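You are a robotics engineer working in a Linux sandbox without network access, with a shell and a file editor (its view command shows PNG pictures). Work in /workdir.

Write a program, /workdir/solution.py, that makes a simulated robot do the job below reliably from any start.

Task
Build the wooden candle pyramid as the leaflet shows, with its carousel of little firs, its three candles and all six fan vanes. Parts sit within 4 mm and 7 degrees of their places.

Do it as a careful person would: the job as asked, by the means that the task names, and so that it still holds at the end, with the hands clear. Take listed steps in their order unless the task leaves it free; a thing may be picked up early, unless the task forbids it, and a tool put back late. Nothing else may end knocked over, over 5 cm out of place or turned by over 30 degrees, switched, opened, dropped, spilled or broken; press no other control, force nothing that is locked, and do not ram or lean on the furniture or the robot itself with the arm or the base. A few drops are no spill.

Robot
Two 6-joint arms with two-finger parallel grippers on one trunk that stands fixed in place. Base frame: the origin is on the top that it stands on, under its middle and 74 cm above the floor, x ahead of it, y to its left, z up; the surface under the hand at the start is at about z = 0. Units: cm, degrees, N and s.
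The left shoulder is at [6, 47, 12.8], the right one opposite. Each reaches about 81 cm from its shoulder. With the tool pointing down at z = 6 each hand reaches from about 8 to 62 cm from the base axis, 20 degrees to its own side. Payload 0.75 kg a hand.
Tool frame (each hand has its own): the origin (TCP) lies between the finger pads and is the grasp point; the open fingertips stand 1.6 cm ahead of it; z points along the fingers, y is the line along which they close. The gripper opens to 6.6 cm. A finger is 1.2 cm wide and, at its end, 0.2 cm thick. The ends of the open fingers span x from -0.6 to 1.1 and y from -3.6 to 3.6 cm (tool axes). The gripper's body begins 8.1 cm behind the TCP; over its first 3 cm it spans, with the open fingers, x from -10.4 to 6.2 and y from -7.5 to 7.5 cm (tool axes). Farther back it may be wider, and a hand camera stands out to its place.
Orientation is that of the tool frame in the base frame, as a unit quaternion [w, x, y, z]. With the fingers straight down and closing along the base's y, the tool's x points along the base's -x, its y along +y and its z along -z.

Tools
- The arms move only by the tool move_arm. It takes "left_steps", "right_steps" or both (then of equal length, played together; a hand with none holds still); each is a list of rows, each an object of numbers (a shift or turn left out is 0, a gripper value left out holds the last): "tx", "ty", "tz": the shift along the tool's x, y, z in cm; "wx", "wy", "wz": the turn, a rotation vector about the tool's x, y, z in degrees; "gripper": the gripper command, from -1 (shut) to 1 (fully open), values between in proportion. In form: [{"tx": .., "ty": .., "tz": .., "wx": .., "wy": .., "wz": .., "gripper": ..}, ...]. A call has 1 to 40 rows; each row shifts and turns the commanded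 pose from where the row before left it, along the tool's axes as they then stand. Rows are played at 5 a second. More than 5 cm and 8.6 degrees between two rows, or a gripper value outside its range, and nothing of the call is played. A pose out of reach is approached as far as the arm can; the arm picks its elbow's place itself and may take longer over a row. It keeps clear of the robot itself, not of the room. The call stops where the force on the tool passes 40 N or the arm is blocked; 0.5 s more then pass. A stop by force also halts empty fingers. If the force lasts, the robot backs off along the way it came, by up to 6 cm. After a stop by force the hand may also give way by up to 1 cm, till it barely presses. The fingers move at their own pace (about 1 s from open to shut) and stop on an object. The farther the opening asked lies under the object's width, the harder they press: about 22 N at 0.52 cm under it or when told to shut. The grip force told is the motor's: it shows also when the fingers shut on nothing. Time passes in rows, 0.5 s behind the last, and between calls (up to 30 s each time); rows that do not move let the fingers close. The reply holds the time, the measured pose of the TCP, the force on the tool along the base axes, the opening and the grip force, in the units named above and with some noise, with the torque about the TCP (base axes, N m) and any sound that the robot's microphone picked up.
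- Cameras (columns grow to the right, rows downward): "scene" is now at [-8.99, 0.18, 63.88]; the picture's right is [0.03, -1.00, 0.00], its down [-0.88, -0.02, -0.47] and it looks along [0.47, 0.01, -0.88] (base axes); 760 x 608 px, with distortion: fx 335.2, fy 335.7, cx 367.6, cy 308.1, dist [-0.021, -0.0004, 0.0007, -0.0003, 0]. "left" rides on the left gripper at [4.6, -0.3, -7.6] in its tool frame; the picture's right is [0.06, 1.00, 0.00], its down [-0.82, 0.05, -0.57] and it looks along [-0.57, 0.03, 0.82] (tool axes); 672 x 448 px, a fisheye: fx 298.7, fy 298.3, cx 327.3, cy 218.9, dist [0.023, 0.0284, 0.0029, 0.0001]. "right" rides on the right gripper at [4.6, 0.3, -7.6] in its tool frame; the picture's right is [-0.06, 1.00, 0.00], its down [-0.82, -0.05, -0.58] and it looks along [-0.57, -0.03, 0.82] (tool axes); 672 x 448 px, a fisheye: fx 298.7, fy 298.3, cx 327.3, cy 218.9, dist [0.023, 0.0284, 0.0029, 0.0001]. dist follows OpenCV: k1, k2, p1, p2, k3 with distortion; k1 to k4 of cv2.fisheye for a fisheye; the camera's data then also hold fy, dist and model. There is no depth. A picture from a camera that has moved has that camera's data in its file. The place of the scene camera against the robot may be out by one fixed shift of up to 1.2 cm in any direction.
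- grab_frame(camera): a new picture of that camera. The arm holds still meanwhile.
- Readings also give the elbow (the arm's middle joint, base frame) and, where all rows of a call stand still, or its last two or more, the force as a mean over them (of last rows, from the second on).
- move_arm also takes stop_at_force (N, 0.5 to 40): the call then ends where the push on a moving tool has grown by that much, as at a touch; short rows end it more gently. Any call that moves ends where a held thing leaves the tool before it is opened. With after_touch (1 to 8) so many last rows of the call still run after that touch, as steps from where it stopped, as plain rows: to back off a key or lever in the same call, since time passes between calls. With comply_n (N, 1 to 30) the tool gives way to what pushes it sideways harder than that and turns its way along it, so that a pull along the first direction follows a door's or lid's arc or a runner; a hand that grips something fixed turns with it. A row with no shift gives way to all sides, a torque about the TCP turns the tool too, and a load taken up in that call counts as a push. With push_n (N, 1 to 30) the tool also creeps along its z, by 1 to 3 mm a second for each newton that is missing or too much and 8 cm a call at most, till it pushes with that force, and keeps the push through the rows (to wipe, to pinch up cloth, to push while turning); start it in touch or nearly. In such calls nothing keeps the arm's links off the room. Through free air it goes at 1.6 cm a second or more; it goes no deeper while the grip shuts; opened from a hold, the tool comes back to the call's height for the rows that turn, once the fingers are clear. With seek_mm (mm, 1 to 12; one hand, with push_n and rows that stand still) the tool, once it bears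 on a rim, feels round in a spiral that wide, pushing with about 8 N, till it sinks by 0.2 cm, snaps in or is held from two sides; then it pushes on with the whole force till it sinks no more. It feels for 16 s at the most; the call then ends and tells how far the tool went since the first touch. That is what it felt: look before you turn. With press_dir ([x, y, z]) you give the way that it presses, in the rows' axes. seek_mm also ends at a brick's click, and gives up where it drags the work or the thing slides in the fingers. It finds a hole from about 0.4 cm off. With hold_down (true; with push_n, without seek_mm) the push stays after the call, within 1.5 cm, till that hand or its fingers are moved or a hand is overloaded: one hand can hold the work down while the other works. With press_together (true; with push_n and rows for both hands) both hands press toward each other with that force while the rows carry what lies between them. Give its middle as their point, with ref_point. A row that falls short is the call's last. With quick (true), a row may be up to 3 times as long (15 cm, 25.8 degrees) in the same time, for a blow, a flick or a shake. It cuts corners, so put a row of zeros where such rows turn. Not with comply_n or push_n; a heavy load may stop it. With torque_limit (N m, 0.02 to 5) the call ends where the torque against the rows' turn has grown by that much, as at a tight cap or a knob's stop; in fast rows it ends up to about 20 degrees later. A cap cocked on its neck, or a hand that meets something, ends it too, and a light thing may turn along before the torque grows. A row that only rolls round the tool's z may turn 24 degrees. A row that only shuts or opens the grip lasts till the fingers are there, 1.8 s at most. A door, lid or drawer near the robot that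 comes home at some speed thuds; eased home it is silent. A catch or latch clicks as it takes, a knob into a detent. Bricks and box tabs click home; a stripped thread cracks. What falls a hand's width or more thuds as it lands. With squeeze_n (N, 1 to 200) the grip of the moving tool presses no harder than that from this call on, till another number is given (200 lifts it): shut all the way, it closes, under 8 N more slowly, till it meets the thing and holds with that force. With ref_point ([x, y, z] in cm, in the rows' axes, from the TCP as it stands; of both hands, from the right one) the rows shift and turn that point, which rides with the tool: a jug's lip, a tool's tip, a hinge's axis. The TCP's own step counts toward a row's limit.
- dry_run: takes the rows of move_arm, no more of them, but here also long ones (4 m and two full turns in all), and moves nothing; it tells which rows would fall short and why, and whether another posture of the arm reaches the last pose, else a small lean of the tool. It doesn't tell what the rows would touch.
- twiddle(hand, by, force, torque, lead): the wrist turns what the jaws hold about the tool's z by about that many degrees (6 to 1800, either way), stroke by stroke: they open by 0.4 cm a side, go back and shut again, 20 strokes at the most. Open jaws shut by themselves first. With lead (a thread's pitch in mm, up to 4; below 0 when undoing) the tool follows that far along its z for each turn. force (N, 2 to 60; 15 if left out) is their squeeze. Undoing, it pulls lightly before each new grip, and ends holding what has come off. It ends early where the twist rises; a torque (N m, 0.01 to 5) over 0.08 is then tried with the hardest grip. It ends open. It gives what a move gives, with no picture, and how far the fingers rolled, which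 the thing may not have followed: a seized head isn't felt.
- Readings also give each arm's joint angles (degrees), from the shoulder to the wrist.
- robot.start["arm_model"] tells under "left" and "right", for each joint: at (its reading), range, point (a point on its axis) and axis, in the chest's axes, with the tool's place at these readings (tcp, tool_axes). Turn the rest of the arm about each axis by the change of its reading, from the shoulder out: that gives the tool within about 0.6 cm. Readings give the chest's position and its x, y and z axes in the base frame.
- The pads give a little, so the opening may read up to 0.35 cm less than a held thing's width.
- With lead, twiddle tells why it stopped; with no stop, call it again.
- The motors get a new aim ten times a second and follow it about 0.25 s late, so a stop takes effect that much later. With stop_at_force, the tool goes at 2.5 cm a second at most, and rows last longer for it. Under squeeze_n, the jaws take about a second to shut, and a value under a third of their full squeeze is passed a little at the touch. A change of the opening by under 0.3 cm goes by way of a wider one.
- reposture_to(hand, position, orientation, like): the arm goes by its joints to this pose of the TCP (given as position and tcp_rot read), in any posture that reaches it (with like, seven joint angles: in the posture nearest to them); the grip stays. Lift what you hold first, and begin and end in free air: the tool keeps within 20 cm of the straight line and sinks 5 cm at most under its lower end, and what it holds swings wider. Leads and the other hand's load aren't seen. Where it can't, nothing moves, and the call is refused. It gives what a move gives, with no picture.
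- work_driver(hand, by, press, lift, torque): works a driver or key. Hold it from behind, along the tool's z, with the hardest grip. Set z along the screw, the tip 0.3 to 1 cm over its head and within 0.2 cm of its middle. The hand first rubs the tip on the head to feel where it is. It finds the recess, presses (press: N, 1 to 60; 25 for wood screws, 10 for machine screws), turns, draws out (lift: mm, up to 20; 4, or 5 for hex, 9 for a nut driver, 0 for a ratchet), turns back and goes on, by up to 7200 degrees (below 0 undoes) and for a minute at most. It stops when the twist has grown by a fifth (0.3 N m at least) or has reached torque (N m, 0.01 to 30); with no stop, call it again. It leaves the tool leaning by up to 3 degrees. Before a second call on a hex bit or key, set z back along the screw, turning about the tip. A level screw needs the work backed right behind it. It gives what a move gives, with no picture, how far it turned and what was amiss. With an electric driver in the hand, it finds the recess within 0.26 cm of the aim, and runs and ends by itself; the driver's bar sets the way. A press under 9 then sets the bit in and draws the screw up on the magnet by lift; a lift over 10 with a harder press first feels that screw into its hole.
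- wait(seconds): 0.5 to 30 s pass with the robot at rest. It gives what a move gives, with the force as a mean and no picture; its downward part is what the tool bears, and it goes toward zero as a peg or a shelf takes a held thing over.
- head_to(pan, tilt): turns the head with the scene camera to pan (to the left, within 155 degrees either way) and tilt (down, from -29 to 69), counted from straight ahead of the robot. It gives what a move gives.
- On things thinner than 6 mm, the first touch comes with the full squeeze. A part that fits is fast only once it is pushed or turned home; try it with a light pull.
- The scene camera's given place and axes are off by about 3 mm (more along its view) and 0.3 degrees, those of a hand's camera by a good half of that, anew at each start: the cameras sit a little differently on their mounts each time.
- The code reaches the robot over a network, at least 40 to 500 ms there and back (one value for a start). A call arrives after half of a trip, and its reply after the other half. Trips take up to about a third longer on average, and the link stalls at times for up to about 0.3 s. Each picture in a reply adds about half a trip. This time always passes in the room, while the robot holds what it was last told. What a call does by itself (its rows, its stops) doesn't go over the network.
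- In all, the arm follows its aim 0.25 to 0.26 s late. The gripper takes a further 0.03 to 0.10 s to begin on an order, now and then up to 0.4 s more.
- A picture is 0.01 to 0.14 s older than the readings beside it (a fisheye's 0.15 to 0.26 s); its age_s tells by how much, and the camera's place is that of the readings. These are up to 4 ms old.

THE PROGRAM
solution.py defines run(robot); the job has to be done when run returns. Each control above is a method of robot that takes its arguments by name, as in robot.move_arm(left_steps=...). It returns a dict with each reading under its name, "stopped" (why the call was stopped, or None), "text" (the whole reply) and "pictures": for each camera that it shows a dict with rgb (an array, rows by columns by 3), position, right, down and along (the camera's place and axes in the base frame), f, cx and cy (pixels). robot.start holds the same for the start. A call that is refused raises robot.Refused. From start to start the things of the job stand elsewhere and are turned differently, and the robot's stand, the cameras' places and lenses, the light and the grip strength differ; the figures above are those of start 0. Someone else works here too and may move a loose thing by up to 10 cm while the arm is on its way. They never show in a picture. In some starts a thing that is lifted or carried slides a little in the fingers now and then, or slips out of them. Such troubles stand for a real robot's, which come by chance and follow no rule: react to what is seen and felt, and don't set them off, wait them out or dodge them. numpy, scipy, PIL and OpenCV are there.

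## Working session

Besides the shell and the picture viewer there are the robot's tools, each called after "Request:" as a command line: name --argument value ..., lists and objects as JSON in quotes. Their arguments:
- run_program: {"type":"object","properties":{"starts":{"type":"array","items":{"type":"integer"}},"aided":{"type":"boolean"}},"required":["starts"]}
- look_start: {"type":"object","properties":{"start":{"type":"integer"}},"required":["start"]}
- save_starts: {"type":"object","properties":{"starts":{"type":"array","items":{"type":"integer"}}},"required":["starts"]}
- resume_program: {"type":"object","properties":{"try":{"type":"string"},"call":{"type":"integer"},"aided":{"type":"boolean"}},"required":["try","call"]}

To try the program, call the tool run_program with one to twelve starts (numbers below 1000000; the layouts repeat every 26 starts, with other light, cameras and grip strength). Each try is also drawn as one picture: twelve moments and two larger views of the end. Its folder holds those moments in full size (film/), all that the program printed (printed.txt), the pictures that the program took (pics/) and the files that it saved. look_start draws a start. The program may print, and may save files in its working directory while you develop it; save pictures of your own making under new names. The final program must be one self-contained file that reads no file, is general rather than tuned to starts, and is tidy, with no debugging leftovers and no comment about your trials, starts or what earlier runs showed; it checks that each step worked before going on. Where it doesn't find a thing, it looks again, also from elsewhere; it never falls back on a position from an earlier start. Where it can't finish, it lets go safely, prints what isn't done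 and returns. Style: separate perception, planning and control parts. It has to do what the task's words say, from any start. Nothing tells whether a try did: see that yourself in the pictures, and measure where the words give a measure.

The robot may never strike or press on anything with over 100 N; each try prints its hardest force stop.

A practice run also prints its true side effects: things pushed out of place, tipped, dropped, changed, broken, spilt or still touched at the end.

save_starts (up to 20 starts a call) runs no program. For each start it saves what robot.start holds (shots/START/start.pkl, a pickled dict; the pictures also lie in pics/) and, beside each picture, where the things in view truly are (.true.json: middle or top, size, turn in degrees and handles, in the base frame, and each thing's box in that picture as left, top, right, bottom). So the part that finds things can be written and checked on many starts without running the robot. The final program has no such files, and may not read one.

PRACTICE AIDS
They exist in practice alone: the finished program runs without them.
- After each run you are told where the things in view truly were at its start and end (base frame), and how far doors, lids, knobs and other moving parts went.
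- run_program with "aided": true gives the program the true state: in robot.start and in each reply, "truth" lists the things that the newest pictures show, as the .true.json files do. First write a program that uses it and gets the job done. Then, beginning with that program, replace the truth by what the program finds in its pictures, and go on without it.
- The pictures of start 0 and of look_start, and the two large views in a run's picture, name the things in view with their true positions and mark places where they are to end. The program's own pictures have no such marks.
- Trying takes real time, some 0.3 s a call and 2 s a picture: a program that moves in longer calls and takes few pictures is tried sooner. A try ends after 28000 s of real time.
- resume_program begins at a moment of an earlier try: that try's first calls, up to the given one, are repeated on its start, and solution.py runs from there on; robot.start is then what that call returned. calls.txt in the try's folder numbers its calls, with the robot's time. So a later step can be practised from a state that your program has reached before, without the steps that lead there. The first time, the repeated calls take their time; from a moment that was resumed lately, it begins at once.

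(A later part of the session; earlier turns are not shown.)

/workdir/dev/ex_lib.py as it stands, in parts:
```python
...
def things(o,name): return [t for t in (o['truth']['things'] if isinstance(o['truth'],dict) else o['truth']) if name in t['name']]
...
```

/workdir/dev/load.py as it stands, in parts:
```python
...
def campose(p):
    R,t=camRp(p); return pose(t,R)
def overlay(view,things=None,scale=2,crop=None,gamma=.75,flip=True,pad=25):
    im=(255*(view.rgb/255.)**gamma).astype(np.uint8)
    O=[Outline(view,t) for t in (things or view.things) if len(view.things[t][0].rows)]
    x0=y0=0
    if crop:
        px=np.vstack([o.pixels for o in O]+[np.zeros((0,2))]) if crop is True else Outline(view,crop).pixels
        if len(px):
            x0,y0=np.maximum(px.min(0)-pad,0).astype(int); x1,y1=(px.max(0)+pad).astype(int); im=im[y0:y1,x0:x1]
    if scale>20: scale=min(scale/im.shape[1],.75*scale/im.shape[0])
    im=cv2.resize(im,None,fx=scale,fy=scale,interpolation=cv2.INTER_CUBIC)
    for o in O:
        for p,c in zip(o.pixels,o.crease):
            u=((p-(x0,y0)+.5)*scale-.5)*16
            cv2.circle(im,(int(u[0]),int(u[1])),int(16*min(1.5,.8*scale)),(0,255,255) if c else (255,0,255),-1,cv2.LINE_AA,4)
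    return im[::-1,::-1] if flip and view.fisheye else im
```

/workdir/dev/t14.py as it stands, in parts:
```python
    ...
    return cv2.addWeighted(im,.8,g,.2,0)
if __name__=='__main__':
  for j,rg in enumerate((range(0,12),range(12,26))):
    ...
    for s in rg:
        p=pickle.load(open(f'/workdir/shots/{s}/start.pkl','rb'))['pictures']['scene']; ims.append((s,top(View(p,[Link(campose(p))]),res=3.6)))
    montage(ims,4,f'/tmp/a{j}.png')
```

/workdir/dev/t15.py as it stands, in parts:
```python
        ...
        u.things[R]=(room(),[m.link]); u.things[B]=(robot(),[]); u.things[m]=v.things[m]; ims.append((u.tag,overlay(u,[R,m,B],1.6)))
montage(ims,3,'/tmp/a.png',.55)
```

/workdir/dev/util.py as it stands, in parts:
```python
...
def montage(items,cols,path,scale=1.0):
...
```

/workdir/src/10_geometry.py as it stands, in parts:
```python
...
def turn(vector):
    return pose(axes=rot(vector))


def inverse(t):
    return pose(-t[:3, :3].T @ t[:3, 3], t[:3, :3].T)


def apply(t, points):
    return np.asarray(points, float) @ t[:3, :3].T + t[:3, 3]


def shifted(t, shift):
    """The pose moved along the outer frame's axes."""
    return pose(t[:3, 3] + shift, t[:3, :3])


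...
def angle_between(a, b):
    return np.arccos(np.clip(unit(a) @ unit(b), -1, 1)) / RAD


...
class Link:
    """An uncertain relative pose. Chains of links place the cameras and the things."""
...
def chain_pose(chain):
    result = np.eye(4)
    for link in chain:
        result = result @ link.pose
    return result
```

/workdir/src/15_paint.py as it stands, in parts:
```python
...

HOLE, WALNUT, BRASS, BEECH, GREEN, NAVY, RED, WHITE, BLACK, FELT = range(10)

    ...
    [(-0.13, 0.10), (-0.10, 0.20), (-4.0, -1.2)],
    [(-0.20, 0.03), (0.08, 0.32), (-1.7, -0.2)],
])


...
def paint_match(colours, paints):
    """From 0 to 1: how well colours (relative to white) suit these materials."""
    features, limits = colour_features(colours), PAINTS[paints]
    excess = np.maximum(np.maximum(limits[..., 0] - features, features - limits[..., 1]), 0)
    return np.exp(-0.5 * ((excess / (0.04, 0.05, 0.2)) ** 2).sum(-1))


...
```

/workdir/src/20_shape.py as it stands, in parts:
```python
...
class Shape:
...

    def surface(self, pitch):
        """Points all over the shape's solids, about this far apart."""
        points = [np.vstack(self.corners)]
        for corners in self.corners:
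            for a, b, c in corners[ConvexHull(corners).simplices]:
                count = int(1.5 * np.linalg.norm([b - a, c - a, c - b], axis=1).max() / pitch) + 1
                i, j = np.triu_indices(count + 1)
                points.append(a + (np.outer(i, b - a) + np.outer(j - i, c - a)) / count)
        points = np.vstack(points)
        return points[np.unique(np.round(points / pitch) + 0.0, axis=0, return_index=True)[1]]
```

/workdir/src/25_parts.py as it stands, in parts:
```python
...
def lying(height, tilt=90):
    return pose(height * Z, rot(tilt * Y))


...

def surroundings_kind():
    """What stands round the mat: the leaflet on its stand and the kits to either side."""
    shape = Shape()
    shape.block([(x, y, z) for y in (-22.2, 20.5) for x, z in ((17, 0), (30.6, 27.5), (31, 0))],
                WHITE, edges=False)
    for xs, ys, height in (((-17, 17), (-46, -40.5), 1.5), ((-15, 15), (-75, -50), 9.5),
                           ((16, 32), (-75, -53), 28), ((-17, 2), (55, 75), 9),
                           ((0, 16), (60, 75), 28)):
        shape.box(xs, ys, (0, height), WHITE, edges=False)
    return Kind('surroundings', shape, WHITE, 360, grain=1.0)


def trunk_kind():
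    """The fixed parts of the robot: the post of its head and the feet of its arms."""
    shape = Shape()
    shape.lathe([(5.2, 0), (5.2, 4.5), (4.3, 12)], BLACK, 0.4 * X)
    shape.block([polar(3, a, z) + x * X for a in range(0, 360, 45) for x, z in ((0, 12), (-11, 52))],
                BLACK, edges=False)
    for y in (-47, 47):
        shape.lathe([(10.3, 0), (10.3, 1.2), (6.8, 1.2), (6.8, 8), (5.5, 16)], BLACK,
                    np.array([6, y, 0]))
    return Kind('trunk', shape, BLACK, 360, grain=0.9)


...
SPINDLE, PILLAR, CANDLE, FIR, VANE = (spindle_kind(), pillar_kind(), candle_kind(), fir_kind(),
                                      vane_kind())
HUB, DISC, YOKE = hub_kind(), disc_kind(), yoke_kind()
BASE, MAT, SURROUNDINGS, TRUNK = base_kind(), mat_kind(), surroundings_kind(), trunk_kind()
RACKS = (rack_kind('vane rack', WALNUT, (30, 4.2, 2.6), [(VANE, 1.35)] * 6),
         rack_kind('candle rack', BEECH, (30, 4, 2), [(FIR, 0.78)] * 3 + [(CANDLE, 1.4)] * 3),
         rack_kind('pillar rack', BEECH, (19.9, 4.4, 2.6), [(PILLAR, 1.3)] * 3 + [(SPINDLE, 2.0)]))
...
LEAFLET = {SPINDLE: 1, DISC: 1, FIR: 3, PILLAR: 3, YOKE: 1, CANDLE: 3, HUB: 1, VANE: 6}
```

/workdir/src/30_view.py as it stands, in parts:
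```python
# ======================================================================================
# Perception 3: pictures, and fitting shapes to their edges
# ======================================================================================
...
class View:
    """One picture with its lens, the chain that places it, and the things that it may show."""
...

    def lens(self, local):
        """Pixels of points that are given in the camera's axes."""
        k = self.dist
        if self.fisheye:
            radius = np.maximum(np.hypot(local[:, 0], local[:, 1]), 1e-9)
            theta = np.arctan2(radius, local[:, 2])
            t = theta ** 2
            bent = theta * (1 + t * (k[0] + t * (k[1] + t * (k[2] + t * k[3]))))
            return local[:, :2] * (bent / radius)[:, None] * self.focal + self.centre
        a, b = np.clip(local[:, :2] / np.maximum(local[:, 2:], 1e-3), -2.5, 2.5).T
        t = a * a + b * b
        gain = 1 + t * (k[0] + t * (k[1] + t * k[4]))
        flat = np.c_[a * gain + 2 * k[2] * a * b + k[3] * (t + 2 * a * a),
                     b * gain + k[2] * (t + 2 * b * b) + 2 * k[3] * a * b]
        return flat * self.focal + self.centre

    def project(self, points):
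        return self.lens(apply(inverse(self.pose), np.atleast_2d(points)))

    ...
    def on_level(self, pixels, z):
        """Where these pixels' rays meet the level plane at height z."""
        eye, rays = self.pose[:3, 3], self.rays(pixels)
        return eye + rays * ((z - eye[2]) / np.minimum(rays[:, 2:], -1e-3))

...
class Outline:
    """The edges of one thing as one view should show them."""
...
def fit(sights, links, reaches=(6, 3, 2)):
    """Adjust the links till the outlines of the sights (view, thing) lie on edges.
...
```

```bash
cd /workdir/src; sed -i 's/^VANE_RESTS = .*/VANE_RESTS = [(-31, 9.3, 0.2), (151, 5.2, 2.8), (-90, -9.6, 0.33), (90, -9.6, 0.33)]/' 25_parts.py
cat > 35_search.py <<'E'
# ======================================================================================
# Perception 4: the things on the table, and finding them in a picture
# ======================================================================================

ZONE = np.array([(-6, -37), (73, 55)])      # the part of the table that is searched
ON_TABLE = (0.5, 0.5, 0.03, 0.6, 0.6, 10)   # sigmas of a pose, along and about the room's axes
PROPPED = (0.5, 0.5, 0.4, 12, 12, 12)
IN_SOCKET = (0.04, 0.04, 0.08, 1.5, 1.5, 2)
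FLAT = (0.3, 0.3, 0.01, 0.02, 0.02, 2)


class Thing:
    """A thing and what is believed of its pose, relative to what bears or holds it."""

    halo = 0.05

    def __init__(self, kind, where, spread=ON_TABLE, host=None, socket=None):
        self.kind = kind
        self.put(where, spread, host, socket)

    def put(self, where, spread, host=None, socket=None):
        """Believe it to be at this pose in the room, to within sigmas in the room's axes."""
        self.host, self.socket, self.spread = host, socket, spread
        axes = block_diag(where[:3, :3], where[:3, :3])
        self.link = Link(inverse(host.pose) @ where if host else where,
                         axes.T @ np.diag(np.square(spread)) @ axes)

    @property
    def shape(self):
        return self.kind.shape

    @property
    def chain(self):
        return (self.host.chain if self.host else []) + [self.link]

    @property
    def pose(self):
        return chain_pose(self.chain)

    @property
    def middle(self):
        return apply(self.pose, self.shape.middle)

    @property
    def cloud(self):
        return apply(self.pose, self.kind.cloud)


def seated(host, socket):
    """A new part that sits home in a socket."""
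    return Thing(socket.kind, host.pose @ socket.pose, IN_SOCKET, host, socket)


def patches(view, shape, place):
    """The outlines of a shape's solids and holes in a view: (height, paint, polygon)."""
    facing = (view.pose[:3, 3] - apply(place, shape.middle)) @ place[:3, 2] > 0
    groups = list(zip(shape.corners, shape.paints)) + [(rim, HOLE) for rim in shape.holes if facing]
    points = apply(place, np.vstack([corners for corners, _ in groups]))
    pixels = np.clip(view.project(points), -2000, 3000).astype(np.float32)
    ends = np.cumsum([len(corners) for corners, _ in groups])
    return [(points[end - len(corners):end, 2].max() + 0.05 * (paint == HOLE), paint,
             cv2.convexHull(pixels[end - len(corners):end])[:, 0])
            for (corners, paint), end in zip(groups, ends)]


def painted(all_patches, size, origin=(0, 0)):
    """An image of the patches' paints, with 255 where there is none."""
    image = np.full((size[1], size[0]), 255, np.uint8)
    for _, paint, polygon in sorted(all_patches, key=lambda patch: patch[0]):
        cv2.fillConvexPoly(image, np.round((polygon - origin) * 16).astype(np.int32), paint, 8, 4)
    return image


def grown(mask, pixels):
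    disc = cv2.getStructuringElement(cv2.MORPH_ELLIPSE, (2 * pixels + 1,) * 2)
    return cv2.dilate(mask.astype(np.uint8), disc) > 0


class Search:
    """Finds things in a view, by the colours that its known things do not account for."""

    def __init__(self, view):
        self.view = view
        self.matches = {}

    def match(self, paint):
        """From 0 to 1 for each pixel: how much it looks like this material."""
        if paint not in self.matches:
            if paint == HOLE:
                grey = self.view.smooth.mean(2)
                around = cv2.morphologyEx(grey, cv2.MORPH_CLOSE,
                                          np.ones((25, 25) if self.view.fisheye else (7, 7)))
                self.matches[paint] = np.clip(5 * (around - grey) / (around + 20) - 0.4, 0, 1)
            else:
                self.matches[paint] = paint_match(self.view.smooth / self.view.white, paint)
        return self.matches[paint].astype(np.float32)

    def evidence(self, kind):
        """For each of a kind's materials, an image from -1 (not it) to 1 (it, unaccounted for)."""
        view = self.view
        known = painted([patch for thing, (shape, chain) in view.things.items()
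                         if thing.kind.paint not in (FELT, BLACK) and len(shape.rows)
                         for patch in patches(view, shape, chain_pose(chain))], view.size)
        accounted = self.match(BLACK) > 0.5
        for paint in set(np.unique(known)) - {255}:
            accounted |= grown(known == paint, 2 + 2 * view.fisheye) & (self.match(paint) > 0.3)
        maps = {paint: np.where(accounted, np.float32(-0.1), 2 * self.match(paint) - 1)
                for paint in set(kind.shape.paints)}
        maps[HOLE] = (2 * self.match(HOLE) - 1) * (known == 255)
        return maps

    def seeds(self, kind, maps):
        """The patches of the picture that may be such a thing: (middle, half size)."""
        mask = maps[kind.paint] > 0
        if kind is DISC:
            mask = (maps[HOLE] > 0) & (cv2.blur(self.match(WHITE), (31, 31)) > 0.6)
            mask = grown(mask, 1)
        else:
            mask = cv2.morphologyEx(mask.astype(np.uint8), cv2.MORPH_OPEN, np.ones((2, 2)))
        _, _, stats, middles = cv2.connectedComponentsWithStats(mask.astype(np.uint8))
        spots = self.view.on_level(middles, 1)
        areas = stats[:, 4] * (np.linalg.norm(spots - self.view.pose[:3, 3], axis=1)
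                               / self.view.focal[0]) ** 2
        full = np.prod(np.sort(np.ptp(kind.cloud, axis=0))[1:])
        wanted = ((spots[:, :2] > ZONE[0]) & (spots[:, :2] < ZONE[1])).all(1)
        wanted &= (areas > 0.05 * full * (kind is not DISC)) & (areas < 12 * full)
        wanted[0] = False
        return [(middles[i], stats[i, 2:4] / 2) for i in np.argsort(-areas) if wanted[i]][:12]

    def slide(self, kind, where, maps, reach):
        """Shift a pose over the table, by up to reach px, to where the colours suit it best."""
        own = patches(self.view, kind.shape, where)
        corners = np.vstack([polygon for _, _, polygon in own])
        rim = int(np.clip(0.05 * np.ptp(corners, axis=0).max(), 2, 8))
        origin = np.floor(corners.min(0)).astype(int) - rim - 1
        size = np.ceil(corners.max(0)).astype(int) + rim + 2 - origin
        if size.max() > 700:
            return -1.0, where
        sketch = painted(own, size, origin)
        body = sketch != 255
        ring = grown(body, rim + 1) & ~grown(body, 1)
        reach = np.broadcast_to(reach, 2).astype(int)
        crop = np.float32([[1, 0, reach[0] - origin[0]], [0, 1, reach[1] - origin[1]]])
        scores = 0
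        for paint in set(np.unique(sketch)) - {255}:
            weights = (sketch == paint) / body.sum()
            if paint == HOLE:
                weights *= (0.5 if kind is DISC else 0.15) / weights.sum()
            if paint == kind.paint:
                weights = 0.7 * weights - 0.3 * ring / ring.sum()
            region = cv2.warpAffine(maps[paint], crop, (size + 2 * reach).tolist(),
                                    flags=cv2.INTER_NEAREST)
            scores = scores + cv2.matchTemplate(region, weights.astype(np.float32), cv2.TM_CCORR)
        _, score, _, best = cv2.minMaxLoc(scores)
        middle = apply(where, kind.shape.middle)
        target = self.view.on_level(self.view.project(middle) + best - reach, middle[2])[0]
        return score, shifted(where, target - middle)

    def guesses(self, kind, maps, seed, rests):
        """The best few poses for a thing at a seed, as (score, pose, its sigmas)."""
        middle, half = seed
        tried = []
        for rest, spread in rests:
            span = kind.symmetry if rest[2, 2] > 0.999 else 360
            for yaw in np.arange(0, max(span, 1), 10 if kind in LEAFLET else 6):
                where = turn(yaw * Z) @ rest
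                centre = apply(where, kind.shape.middle)
                where = shifted(where, self.view.on_level(middle, centre[2])[0] - centre)
                scale = self.view.focal[0] / np.linalg.norm(where[:3, 3] - self.view.pose[:3, 3])
                score, where = self.slide(kind, where, maps, np.minimum(half, 40) + 4 * scale)
                tried.append((score - 0.06 * (spread is PROPPED), where, spread))
        tried.sort(key=lambda guess: -guess[0])
        return [(*self.slide(kind, where, maps, 4), spread) for score, where, spread in tried[:4]
                if score > max(0.1, tried[0][0] - 0.15)]

    def judge(self, thing, maps):
        """Fit a supposed thing to the edges; the result tells how well all suits it."""
        self.view.add(thing)
        fit([(self.view, thing)], [thing.link], (5, 3, 2))
        support = Outline(self.view, thing).support()
        del self.view.things[thing]
        return support + self.slide(thing.kind, thing.pose, maps, 0)[0] - 0.1 * (thing.spread is PROPPED)

    def find(self, kind, count=1):
        """Up to count new things of a kind that lie about on the table."""
        rests = [(rest, ON_TABLE if kind in LEAFLET else FLAT) for rest in kind.rests]
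        if kind is FIR:
            rests += [(lying(0.2, 36), PROPPED), (lying(0.75, 63), PROPPED)]
        maps = self.evidence(kind)
        hopefuls = [Thing(kind, where, spread) for seed in self.seeds(kind, maps)
                    for _, where, spread in self.guesses(kind, maps, seed, rests)]
        scores = {thing: self.judge(thing, maps) for thing in hopefuls}
        found = []
        for thing in sorted(hopefuls, key=scores.get, reverse=True):
            if len(found) < count and scores[thing] > 0.6 and self.accept(thing):
                found.append(thing)
        return found

    def accept(self, thing, least=0.6):
        """Add a supposed thing to the view if the picture bears it out."""
        thing.score = self.judge(thing, self.evidence(thing.kind))
        if thing.score > least:
            self.view.add(thing)
        return thing in self.view.things

    def find_racked(self, kind):
        """A rack with the parts that stand in it, the rack turned the way that shows most."""
        best = []
        for rack in self.find(kind):
            del self.view.things[rack]
            for yaw in (0, 180):
                group = [Thing(kind, rack.pose @ turn(yaw * Z), FLAT)]
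                self.view.add(group[0])
                group += [part for part in (seated(group[0], socket) for socket in kind.sockets)
                          if self.accept(part, 0.4)]
                for thing in group:
                    del self.view.things[thing]
                best = max(best, group, key=lambda things: sum(t.score for t in things[1:]) + len(things))
        for thing in best:
            self.view.add(thing)
        return best
E
python - <<'E'
s=open('30_view.py').read()
s=s.replace('''    def lens(self, local):''','''    def add(self, thing):
        self.things[thing] = thing.shape, thing.chain

    def lens(self, local):''')
open('30_view.py','w').write(s)
E
cd ../dev; cat > t18.py <<'E'
from load import *
ims=[]
def survey(v):
    S=Search(v); out=[]; tm={}
    for k in (MAT,BASE,*RACKS,YOKE,HUB,DISC,FIR,VANE):
        t0=time.time()
        out+=S.find_racked(k) if k in RACKS else S.find(k,LEAFLET.get(k,1)-sum(t.kind is k for t in out)); tm[k.name]=round(time.time()-t0,1)
    return out,tm
if __name__=='__main__':
  for s in map(int,sys.argv[1:]):
    p=pickle.load(open(f'/workdir/shots/{s}/start.pkl','rb'))['pictures']['scene']; v=View(p,[Link(campose(p))])
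    out,tm=survey(v); print(s,' '.join('%s%.2f'%(t.kind.name[:4],getattr(t,'score',0)) for t in out),sum(tm.values()))
    ims.append((s,overlay(v,None,950,True,pad=10)))
  print(tm); montage(ims,2,'/tmp/a.png')
E
sed -i 's/int(16\*min(1.5,.8\*scale))/int(16*min(1.3,.35*scale))/' load.py; OMP_NUM_THREADS=1 python t18.py 0 2 7 25
```

```text
0 base1.69 vane0.00 vane0.43 vane0.50 vane0.48 vane0.53 cand0.00 cand0.78 cand0.79 pill0.00 pill0.85 pill0.73 pill0.94 spin1.11 yoke1.16 hub1.64 disc1.44 fir1.41 fir1.46 fir0.80 vane1.68 vane1.61 13.8
2 mat0.86 base1.78 vane0.00 vane1.40 vane1.38 vane1.35 cand0.00 cand0.84 cand0.87 cand0.90 pill0.00 pill0.93 pill0.95 pill1.14 spin1.13 yoke1.66 hub1.64 disc0.82 fir1.53 fir0.90 fir0.88 vane1.52 vane1.46 vane1.28 11.3
7 base1.75 vane0.00 vane1.34 vane1.40 vane1.37 vane1.30 cand0.00 cand0.70 cand0.80 cand0.56 pill0.00 pill0.60 pill0.73 pill0.78 spin1.17 yoke1.78 hub1.43 disc0.69 fir1.26 fir0.69 fir1.24 vane1.61 vane0.90 12.5
25 base1.73 vane0.00 vane1.40 vane1.35 vane1.31 cand0.00 cand0.83 cand0.73 cand0.75 pill0.00 pill0.63 pill0.82 pill0.88 spin0.87 yoke1.73 hub1.27 disc1.64 fir1.48 fir0.77 fir1.11 vane1.57 vane1.50 vane1.29 12.299999999999999
{'mat': 0.6, 'base': 0.7, 'vane rack': 1.7, 'candle rack': 3.0, 'pillar rack': 1.7, 'yoke': 0.1, 'hub': 0.2, 'disc': 0.9, 'fir': 0.6, 'vane': 2.8}
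```

View /tmp/a.png

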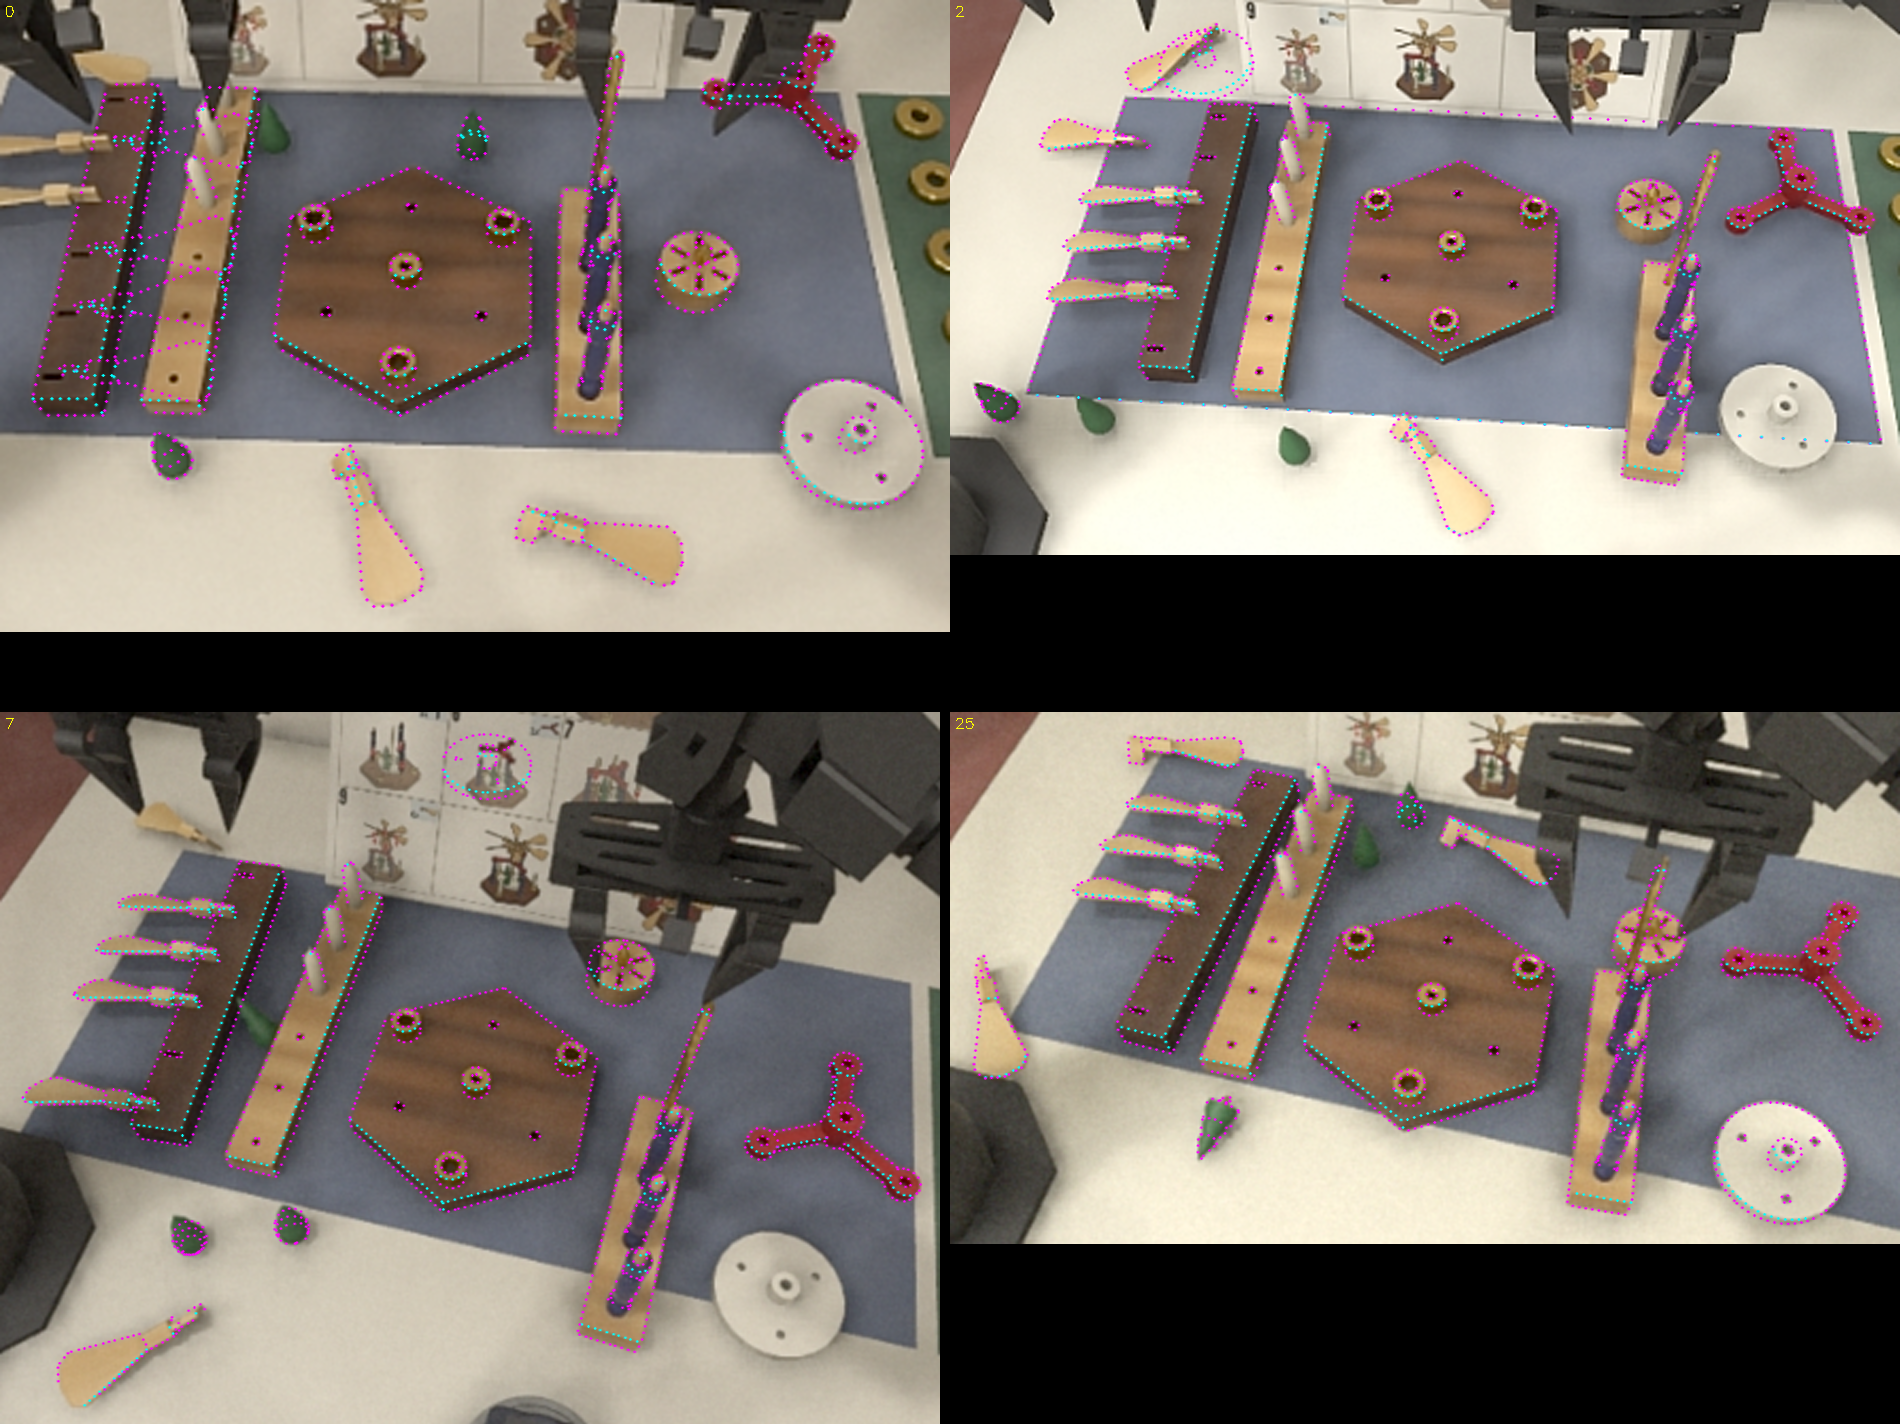

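```bash
cd /workdir/src; python - <<'E'
s=open('35_search.py').read()
s=s[:s.index('class Search:')]+'''def clash(a, b):
    """Whether two things would have to share their space."""
    return b.shape.holds(apply(inverse(b.pose), a.cloud[::5]), -0.1).mean() > 0.12 or (
        a.kind is b.kind and np.linalg.norm(a.middle - b.middle) < 1.5)


class Search:
    """Finds things in a view, by the colours that its known things do not account for."""

    def __init__(self, view):
        self.view = view
        self.matches, self.drawn, self.scores = {}, {}, {}

    def match(self, paint):
        """From 0 to 1 for each pixel: how much it looks like this material."""
        if paint not in self.matches:
            if paint == HOLE:
                grey = self.view.smooth.mean(2)
                around = cv2.morphologyEx(grey, cv2.MORPH_CLOSE,
                                          np.ones((25, 25) if self.view.fisheye else (7, 7)))
                match = np.clip(6 * (around - grey) / (around + 20) - 0.3, 0, 1)
            else:
                match = paint_match(self.view.smooth / self.view.white, paint)
            self.matches[paint] = match.astype(np.float32)
        return self.matches[paint]

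    def evidence(self, kind):
        """For each of a kind's materials, an image from -1 (not it) to 1 (it, unaccounted for)."""
        view = self.view
        for thing, (shape, chain) in view.things.items():
            if thing not in self.drawn:
                self.drawn[thing] = patches(view, shape, chain_pose(chain))
        known = painted([patch for thing in view.things for patch in self.drawn[thing]
                         if patch[1] != FELT], view.size)
        accounted = (known == CLUTTER) | (known == BLACK) | (self.match(BLACK) > 0.5)
        for paint in set(np.unique(known)) - {255, CLUTTER, BLACK}:
            accounted |= grown(known == paint, 2 + 2 * view.fisheye) & (self.match(paint) > 0.3)
        return {paint: np.where(accounted, np.float32(-0.1), 2 * self.match(paint) - 1)
                for paint in kind.shape.paints} | {HOLE: (2 * self.match(HOLE) - 1) * (known == 255)}

    def seeds(self, kind, maps):
        """The patches of the picture that may be such a thing: (middle, half size)."""
        mask = (maps[kind.paint] > 0).astype(np.uint8)
        if kind is DISC:
            mask = grown((maps[HOLE] > 0) & (cv2.blur(mask * 1.0, (25, 25)) > 0.75), 5)
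        else:
            mask = cv2.morphologyEx(mask, cv2.MORPH_OPEN, np.ones((2, 2)))
        _, _, stats, middles = cv2.connectedComponentsWithStats(mask.astype(np.uint8))
        spots = self.view.on_level(middles, 1)
        areas = stats[:, 4] * (np.linalg.norm(spots - self.view.pose[:3, 3], axis=1)
                               / self.view.focal[0]) ** 2
        full = np.prod(np.sort(np.ptp(kind.cloud, axis=0))[1:])
        wanted = in_zone(spots) & (areas > 0.05 * full * (kind is not DISC)) & (areas < 12 * full)
        wanted[0] = False
        return [(middles[i], stats[i, 2:4] / 2) for i in np.argsort(-areas) if wanted[i]][:30]

'''+s[s.index('    def slide(self'):s.index('    def judge(self')]+'''    def judge(self, thing, maps):
        """Fit a supposed thing to the edges, and score how well edges and colours suit it."""
        self.view.add(thing)
        fit([(self.view, thing)], [thing.link], (5, 3, 2))
        edges = Outline(self.view, thing).support()
        del self.view.things[thing]
        colours = self.slide(thing.kind, thing.pose, maps, 0)[0]
        self.scores[thing] = (min(edges + colours, 0.3 + 3 * colours, 0.2 + 3 * edges)
                              - 0.1 * (thing.spread is PROPPED))
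        return self.scores[thing]

    def accept(self, thing, least):
        """Add a supposed thing to the view if it has room and the picture bears it out."""
        others = [t for t in self.view.things if isinstance(t, Thing) and t is not thing.host]
        if (self.judge(thing, self.evidence(thing.kind)) > least
                and not any(clash(thing, other) for other in others)):
            self.view.add(thing)
        return thing in self.view.things

    def find(self, kind, count=1):
        """Up to count new things of a kind that lie about on the table."""
        rests = [(rest, ON_TABLE if kind in LEAFLET else FLAT) for rest in kind.rests]
        if kind is FIR:
            rests += [(lying(0.2, 36), PROPPED), (lying(0.75, 63), PROPPED)]
        maps = self.evidence(kind)
        hopefuls = [Thing(kind, where, spread) for seed in self.seeds(kind, maps) * (count > 0)
                    for _, where, spread in self.guesses(kind, maps, seed, rests)]
        found = []
        for thing in sorted(hopefuls, key=lambda thing: -self.judge(thing, maps)):
            if len(found) < count and self.scores[thing] > 0.7 and self.accept(thing, 0.7):
                found.append(thing)
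        return found

    def find_racked(self, kind):
        """A rack with the parts that stand in it, the rack turned the way that suits best."""
        groups = [[]]
        for rack in self.find(kind):
            del self.view.things[rack]
            for yaw in (0, 180):
                group = [Thing(kind, rack.pose @ turn(yaw * Z), FLAT)]
                self.accept(group[0], -9)
                group += [part for part in (seated(group[0], socket) for socket in kind.sockets)
                          if self.accept(part, 0.45)]
                groups.append(group)
                for thing in group:
                    self.view.things.pop(thing, None)
        best = max(groups, key=lambda group: sum(self.scores[thing] - 0.45 for thing in group))
        for thing in best:
            self.view.add(thing)
        return best

    def find_mat(self):
        """The mat and what stands round it."""
        mask = cv2.morphologyEx((self.match(FELT) > 0.6).astype(np.uint8), cv2.MORPH_OPEN,
                                np.ones((5, 5)))
        spots = self.view.on_level(np.argwhere(mask)[::5, ::-1], 0)
        spots = spots[in_zone(spots)]
        if len(spots) < 500:
            return []
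        low, high = np.percentile(spots, (0.5, 99.5), axis=0)
        mat = Thing(MAT, pose((low + high) / 2), (1, 1, *FLAT[2:]))
        self.view.add(mat)
        fit([(self.view, mat)], [mat.link], (12, 6, 3))
        surroundings = Thing(SURROUNDINGS, mat.pose, FLAT, mat)
        self.view.add(surroundings)
        return [mat, surroundings]
'''
s=s.replace('''def seated(host''','''def in_zone(points):
    return ((points[:, :2] > ZONE[0]) & (points[:, :2] < ZONE[1])).all(1)


def seated(host''')
s=s.replace('''    ends = np.cumsum([len(corners) for corners, _ in groups])
    return [(points[end - len(corners):end, 2].max() + 0.05 * (paint == HOLE), paint,
             cv2.convexHull(pixels[end - len(corners):end])[:, 0])
            for (corners, paint), end in zip(groups, ends)]
''','''    ahead = apply(inverse(view.pose), points)[:, 2] > 0.5
    ends = np.cumsum([len(corners) for corners, _ in groups])
    spans = [slice(end - len(corners), end) for (corners, _), end in zip(groups, ends)]
    return [(points[span, 2].max() + 0.05 * (paint == HOLE), paint, cv2.convexHull(pixels[span])[:, 0])
            for (_, paint), span in zip(groups, spans) if ahead[span].all()]
''')
open('35_search.py','w').write(s)
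s=open('20_shape.py').read()
s=s.replace('''    def surface(self''','''    def holds(self, points, grow=0.0):
        """Which points lie inside the shape, grown by a margin."""
        depths = self.solids[..., :3] @ points.T + self.solids[..., 3:]
        return (depths.max(1) < grow).any(0)

    def surface(self''')
open('20_shape.py','w').write(s)
s=open('15_paint.py').read()
s=s.replace("FELT = range(10)","FELT, CLUTTER = range(11)").replace("""(-1.7, -0.2)],
""","""(-1.7, -0.2)],
    [(-9, 9), (-9, 9), (-9, 9)],
""")
open('15_paint.py','w').write(s)
s=open('25_parts.py').read()
a,b=s.index('def surroundings_kind'),s.index('def trunk_kind')
s=s[:a]+s[a:b].replace('WHITE','CLUTTER')+s[b:]
open('25_parts.py','w').write(s)
E
cd ../dev; cat > t18.py <<'E'
from load import *
NAMES={'base':'base','spindle':'spindle','disc':'disc','yoke':'yoke','hub':'hub','fir':'fir','pillar':'pillar','candle':'candle','vane':'vane'}
class H:
    halo=.3
def survey(v):
    S=Search(v); out=S.find_mat()
    for k in (BASE,*RACKS,YOKE,HUB,FIR,VANE,DISC):
        out+=S.find_racked(k) if k in RACKS else S.find(k,LEAFLET.get(k,1)-sum(t.kind is k for t in out))
    return out,S
def check(out,tr,S):
    msg=[]
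    sh=np.array(tr[0]['centre'])-[t for t in out if t.kind is BASE][0].middle
    for t in tr:
        c=[o for o in out if o.kind.name==t['name'].split()[-1]]
        if not c: continue
        o=min(c,key=lambda o:np.linalg.norm(o.middle+sh-t['centre'])); d=np.linalg.norm(o.middle+sh-t['centre']); tl=angle_between(o.pose[:3,2],Z)
        if (d>.8 and o.kind is not YOKE) or d>3.5 or abs(tl-t['tilt'])>10: msg.append('%s%s d%.1f tilt %d/%d'%(o.kind.name,t['centre'][:2],d,tl,t['tilt']))
    for k,n in {**LEAFLET,MAT:1,**{r:1 for r in RACKS}}.items():
        m=sum(o.kind is k for o in out)
        if m!=n: msg.append('%s:%d'%(k.name,m))
    return msg+['%s~%.2f'%(t.kind.name,S.scores[t]) for t in out if t in S.scores and S.scores[t]<(.95 if t.socket is None or t.kind is VANE else .55)]
def one(s):
    st=pickle.load(open(f'/workdir/shots/{s}/start.pkl','rb')); p=st['pictures']['scene']; v=View(p,[Link(campose(p))])
    v.add(Thing(TRUNK,np.eye(4)))
    out,S=survey(v); t=json.load(open(glob.glob(f'/workdir/shots/{s}/pics/*scene*.true.json')[0])); t=t['things'] if isinstance(t,dict) else t
    print(s,check(out,t,S),flush=True)
    pickle.dump([(o.kind.name,o.pose,o.host and o.host.kind.name,o.socket and o.host.kind.sockets.index(o.socket)) for o in out],open(f'/tmp/layout{s}.pkl','wb'))
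    return s,overlay(v,[o for o in out if o.kind is not SURROUNDINGS],950,True,pad=10)
if __name__=='__main__':
  from multiprocessing import Pool
  ims=Pool(2).map(one,list(map(int,sys.argv[1:])) or range(26),1)
  montage(ims[:6],2,'/tmp/a.png')
E
time OMP_NUM_THREADS=1 python t18.py
```

```text
0 ['fir[47.9, 17.3] d29.5 tilt 0/0', 'fir[47.6, 0.9] d34.5 tilt 103/0', 'spindle:0', 'disc:0', 'pillar:0', 'candle:0', 'candle rack~0.84', 'fir~0.85', 'vane~0.81']
1 ['fir[50.7, 7.4] d34.1 tilt 38/0', 'fir[17.0, 36.5] d1.2 tilt 48/0', 'fir[18.1, 0.2] d0.9 tilt 38/0', 'pillar[37.2, -12.5] d5.3 tilt 4/0', 'vane[16.3, 26.4] d0.7 tilt 89/32', 'spindle:0', 'pillar:2', 'candle:0', 'hub:0', 'candle rack~0.91', 'pillar rack~0.70', 'vane~0.76', 'vane~0.72']
2 ['fir[19.0, 42.9] d2.4 tilt 103/0', 'candle[44.4, 21.7] d5.2 tilt 0/0', 'candle[49.7, 21.7] d10.5 tilt 0/0', 'candle:1', 'pillar rack~0.94']
4 ['fir[15.3, 20.6] d0.7 tilt 24/0', 'fir[50.3, 12.7] d36.6 tilt 24/0', 'spindle:0', 'pillar:0', 'candle:0', 'hub:0', 'candle rack:0', 'vane~0.84']
6 ['fir[12.2, 28.6] d1.1 tilt 41/0', 'fir[20.8, 44.7] d2.3 tilt 103/0', 'fir[13.0, 22.2] d0.9 tilt 39/0', 'spindle:0', 'pillar:0', 'candle:0', 'hub:0', 'vane:4', 'candle rack~0.90']
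7 ['fir[13.5, 21.4] d0.9 tilt 38/0', 'fir[30.6, 30.6] d1.5 tilt 103/36', 'fir[10.8, 28.8] d1.0 tilt 39/0', 'vane[2.0, 29.8] d0.3 tilt 150/32', 'spindle:0', 'pillar:0', 'candle:0', 'hub:0']
8 ['candle[41.1, 19.8] d34.0 tilt 1/0', 'candle[46.4, 19.1] d31.9 tilt 1/0', 'fir[14.8, 18.4] d1.1 tilt 36/0', 'candle[51.7, 18.3] d30.5 tilt 1/0', 'spindle:0', 'pillar:0', 'yoke:0', 'candle:1', 'hub:0', 'candle rack~0.66']
9 ['fir[15.3, 24.5] d2.7 tilt 103/0', 'fir[15.3, 13.5] d0.9 tilt 37/0', 'vane[24.5, 35.4] d2.4 tilt 89/3', 'vane[29.8, 35.4] d5.2 tilt 89/3', 'spindle:0', 'pillar:0', 'candle:0', 'hub:0', 'vane:5', 'candle rack:0', 'pillar rack:0', 'vane rack~0.83', 'fir~0.75', 'vane~0.95', 'vane~0.90', 'vane~0.84']
10 ['candle[40.7, 23.0] d36.4 tilt 3/0', 'candle[45.9, 23.4] d35.4 tilt 3/0', 'fir[49.8, 16.3] d36.3 tilt 0/0', 'candle[51.2, 23.7] d35.0 tilt 3/0', 'spindle:0', 'disc:0', 'pillar:0', 'candle:1', 'hub:0', 'vane:5', 'vane rack~0.93', 'candle rack~0.69', 'candle~0.51', 'fir~0.82']
11 ['fir[21.4, 21.2] d5.8 tilt 0/0', 'fir[50.7, 6.1] d38.8 tilt 0/0', 'spindle:0', 'pillar:0', 'candle:0', 'hub:0', 'candle rack:0', 'vane rack~0.89', 'fir~0.89']
13 ['fir[16.4, -2.8] d0.9 tilt 32/0', 'fir[50.6, -4.5] d35.0 tilt 32/0', 'fir[45.5, 17.4] d35.8 tilt 32/0', 'spindle:0', 'fir:2', 'pillar:0', 'candle:0', 'candle rack~0.80', 'fir~0.71']
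14 ['fir[18.1, 30.1] d18.4 tilt 103/0', 'fir[43.2, 44.9] d2.6 tilt 103/0', 'spindle:0', 'pillar:0', 'candle:0', 'hub:0', 'vane rack~0.95']
15 ['fir[24.2, 44.1] d2.4 tilt 103/0', 'fir[17.6, 10.0] d0.8 tilt 37/0', 'fir[20.0, 4.3] d0.9 tilt 39/0', 'vane[12.9, 32.2] d0.3 tilt 150/32', 'spindle:0', 'pillar:0', 'candle:0', 'hub:0', 'candle rack:0']
16 ['fir[18.7, 5.6] d0.9 tilt 32/0', 'fir[16.0, 11.5] d1.0 tilt 38/0', 'fir[29.3, 16.3] d1.6 tilt 36/63', 'vane[24.5, 35.4] d2.2 tilt 89/3', 'vane[29.8, 35.4] d2.2 tilt 90/3', 'spindle:0', 'pillar:0', 'candle:0', 'hub:0', 'candle rack:0', 'pillar rack~0.80']
17 ['fir[49.4, 12.8] d29.5 tilt 0/0', 'fir[50.1, 2.9] d33.3 tilt 0/0', 'spindle:0', 'pillar:0', 'candle:0', 'hub:0', 'vane:5', 'candle rack~0.84', 'fir~0.84', 'vane~0.94']
18 ['fir[19.8, 30.5] d1.2 tilt 49/0', 'fir[26.1, 25.6] d1.8 tilt 103/36', 'spindle:0', 'pillar:0', 'candle:0', 'hub:0', 'candle rack:0', 'vane rack~0.87']
19 ['fir[11.3, 30.2] d1.2 tilt 42/0', 'fir[9.8, 16.5] d0.9 tilt 37/0', 'candle[40.1, 22.7] d5.4 tilt 0/0', 'spindle:0', 'candle:2', 'pillar rack~0.76']
21 ['fir[19.7, 1.1] d1.1 tilt 42/0', 'fir[47.8, 4.9] d29.3 tilt 42/0', 'candle[45.4, 19.6] d5.4 tilt 1/0', 'fir[59.1, 36.1] d53.5 tilt 42/0', 'candle[50.7, 19.8] d10.7 tilt 1/0', 'candle:1', 'hub:0', 'pillar rack~0.74', 'fir~0.77', 'vane~0.92']
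22 ['fir[48.9, 7.5] d32.6 tilt 0/0', 'spindle:0', 'pillar:0', 'candle:0', 'hub:0', 'candle rack:0']
23 ['fir[22.1, 44.1] d2.7 tilt 103/0', 'candle[35.5, 21.5] d5.4 tilt 0/0', 'fir[39.0, -1.8] d2.5 tilt 103/0', 'fir[52.1, 30.9] d32.6 tilt 103/0', 'candle[46.1, 21.5] d5.2 tilt 0/0', 'candle:1', 'vane rack~0.95', 'candle~0.55', 'fir~0.84']
24 ['fir[48.0, 8.0] d32.5 tilt 76/0', 'fir[18.8, 21.7] d0.4 tilt 76/103', 'spindle:0', 'fir:2', 'pillar:0', 'candle:0', 'hub:0', 'candle rack:0']
25 ['fir[45.3, 22.6] d29.4 tilt 103/0', 'fir[51.1, 20.0] d35.5 tilt 103/0', 'vane[49.1, 11.0] d30.3 tilt 1/32', 'spindle:0', 'pillar:0', 'candle:0', 'hub:0', 'vane:5', 'candle rack~0.84', 'fir~0.78']multiprocessing.pool.RemoteTraceback: 
"""
Traceback (most recent call last):
  File "/workdir/dev/t18.py", line 26, in one
    print(s,check(out,t,S),flush=True)
            ~~~~~^^^^^^^^^
  File "/workdir/dev/t18.py", line 12, in check
    sh=np.array(tr[0]['centre'])-[t for t in out if t.kind is BASE][0].middle
                                 ~~~~~~~~~~~~~~~~~~~~~~~~~~~~~~~~~~^^^
IndexError: list index out of range
"""

The above exception was the direct cause of the following exception:

Traceback (most recent call last):
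  File "/workdir/dev/t18.py", line 31, in <module>
    ims=Pool(2).map(one,list(map(int,sys.argv[1:])) or range(26),1)
IndexError: list index out of range

real	1m42.291s
user	3m19.445s
sys	0m1.471s
```

```bash
cd /workdir/dev; cat > t19.py <<'E'
from load import *
ims=[]
for s in (6,9,15):
    p=pickle.load(open(f'/workdir/shots/{s}/start.pkl','rb'))['pictures']['scene']; v=View(p,[Link(campose(p))]); v.add(Thing(TRUNK,np.eye(4)))
    S=Search(v); m=S.find_mat(); print(m[0].pose[:3,3])
    e=S.evidence(FIR)
    im=np.stack([e[BEECH],e[GREEN],2*S.match(FELT)-1],2)*127+128
    ims+=[(s,overlay(v,None,1)),(s,im.astype(np.uint8))]
montage(ims[::2]+ims[1::2],3,'/tmp/a.png',.85)
E
OMP_NUM_THREADS=1 python t19.py
```

```text
[20.61 11.04 -0.  ]
[24.94 10.05 -0.  ]
[25.14  9.87  0.  ]
```

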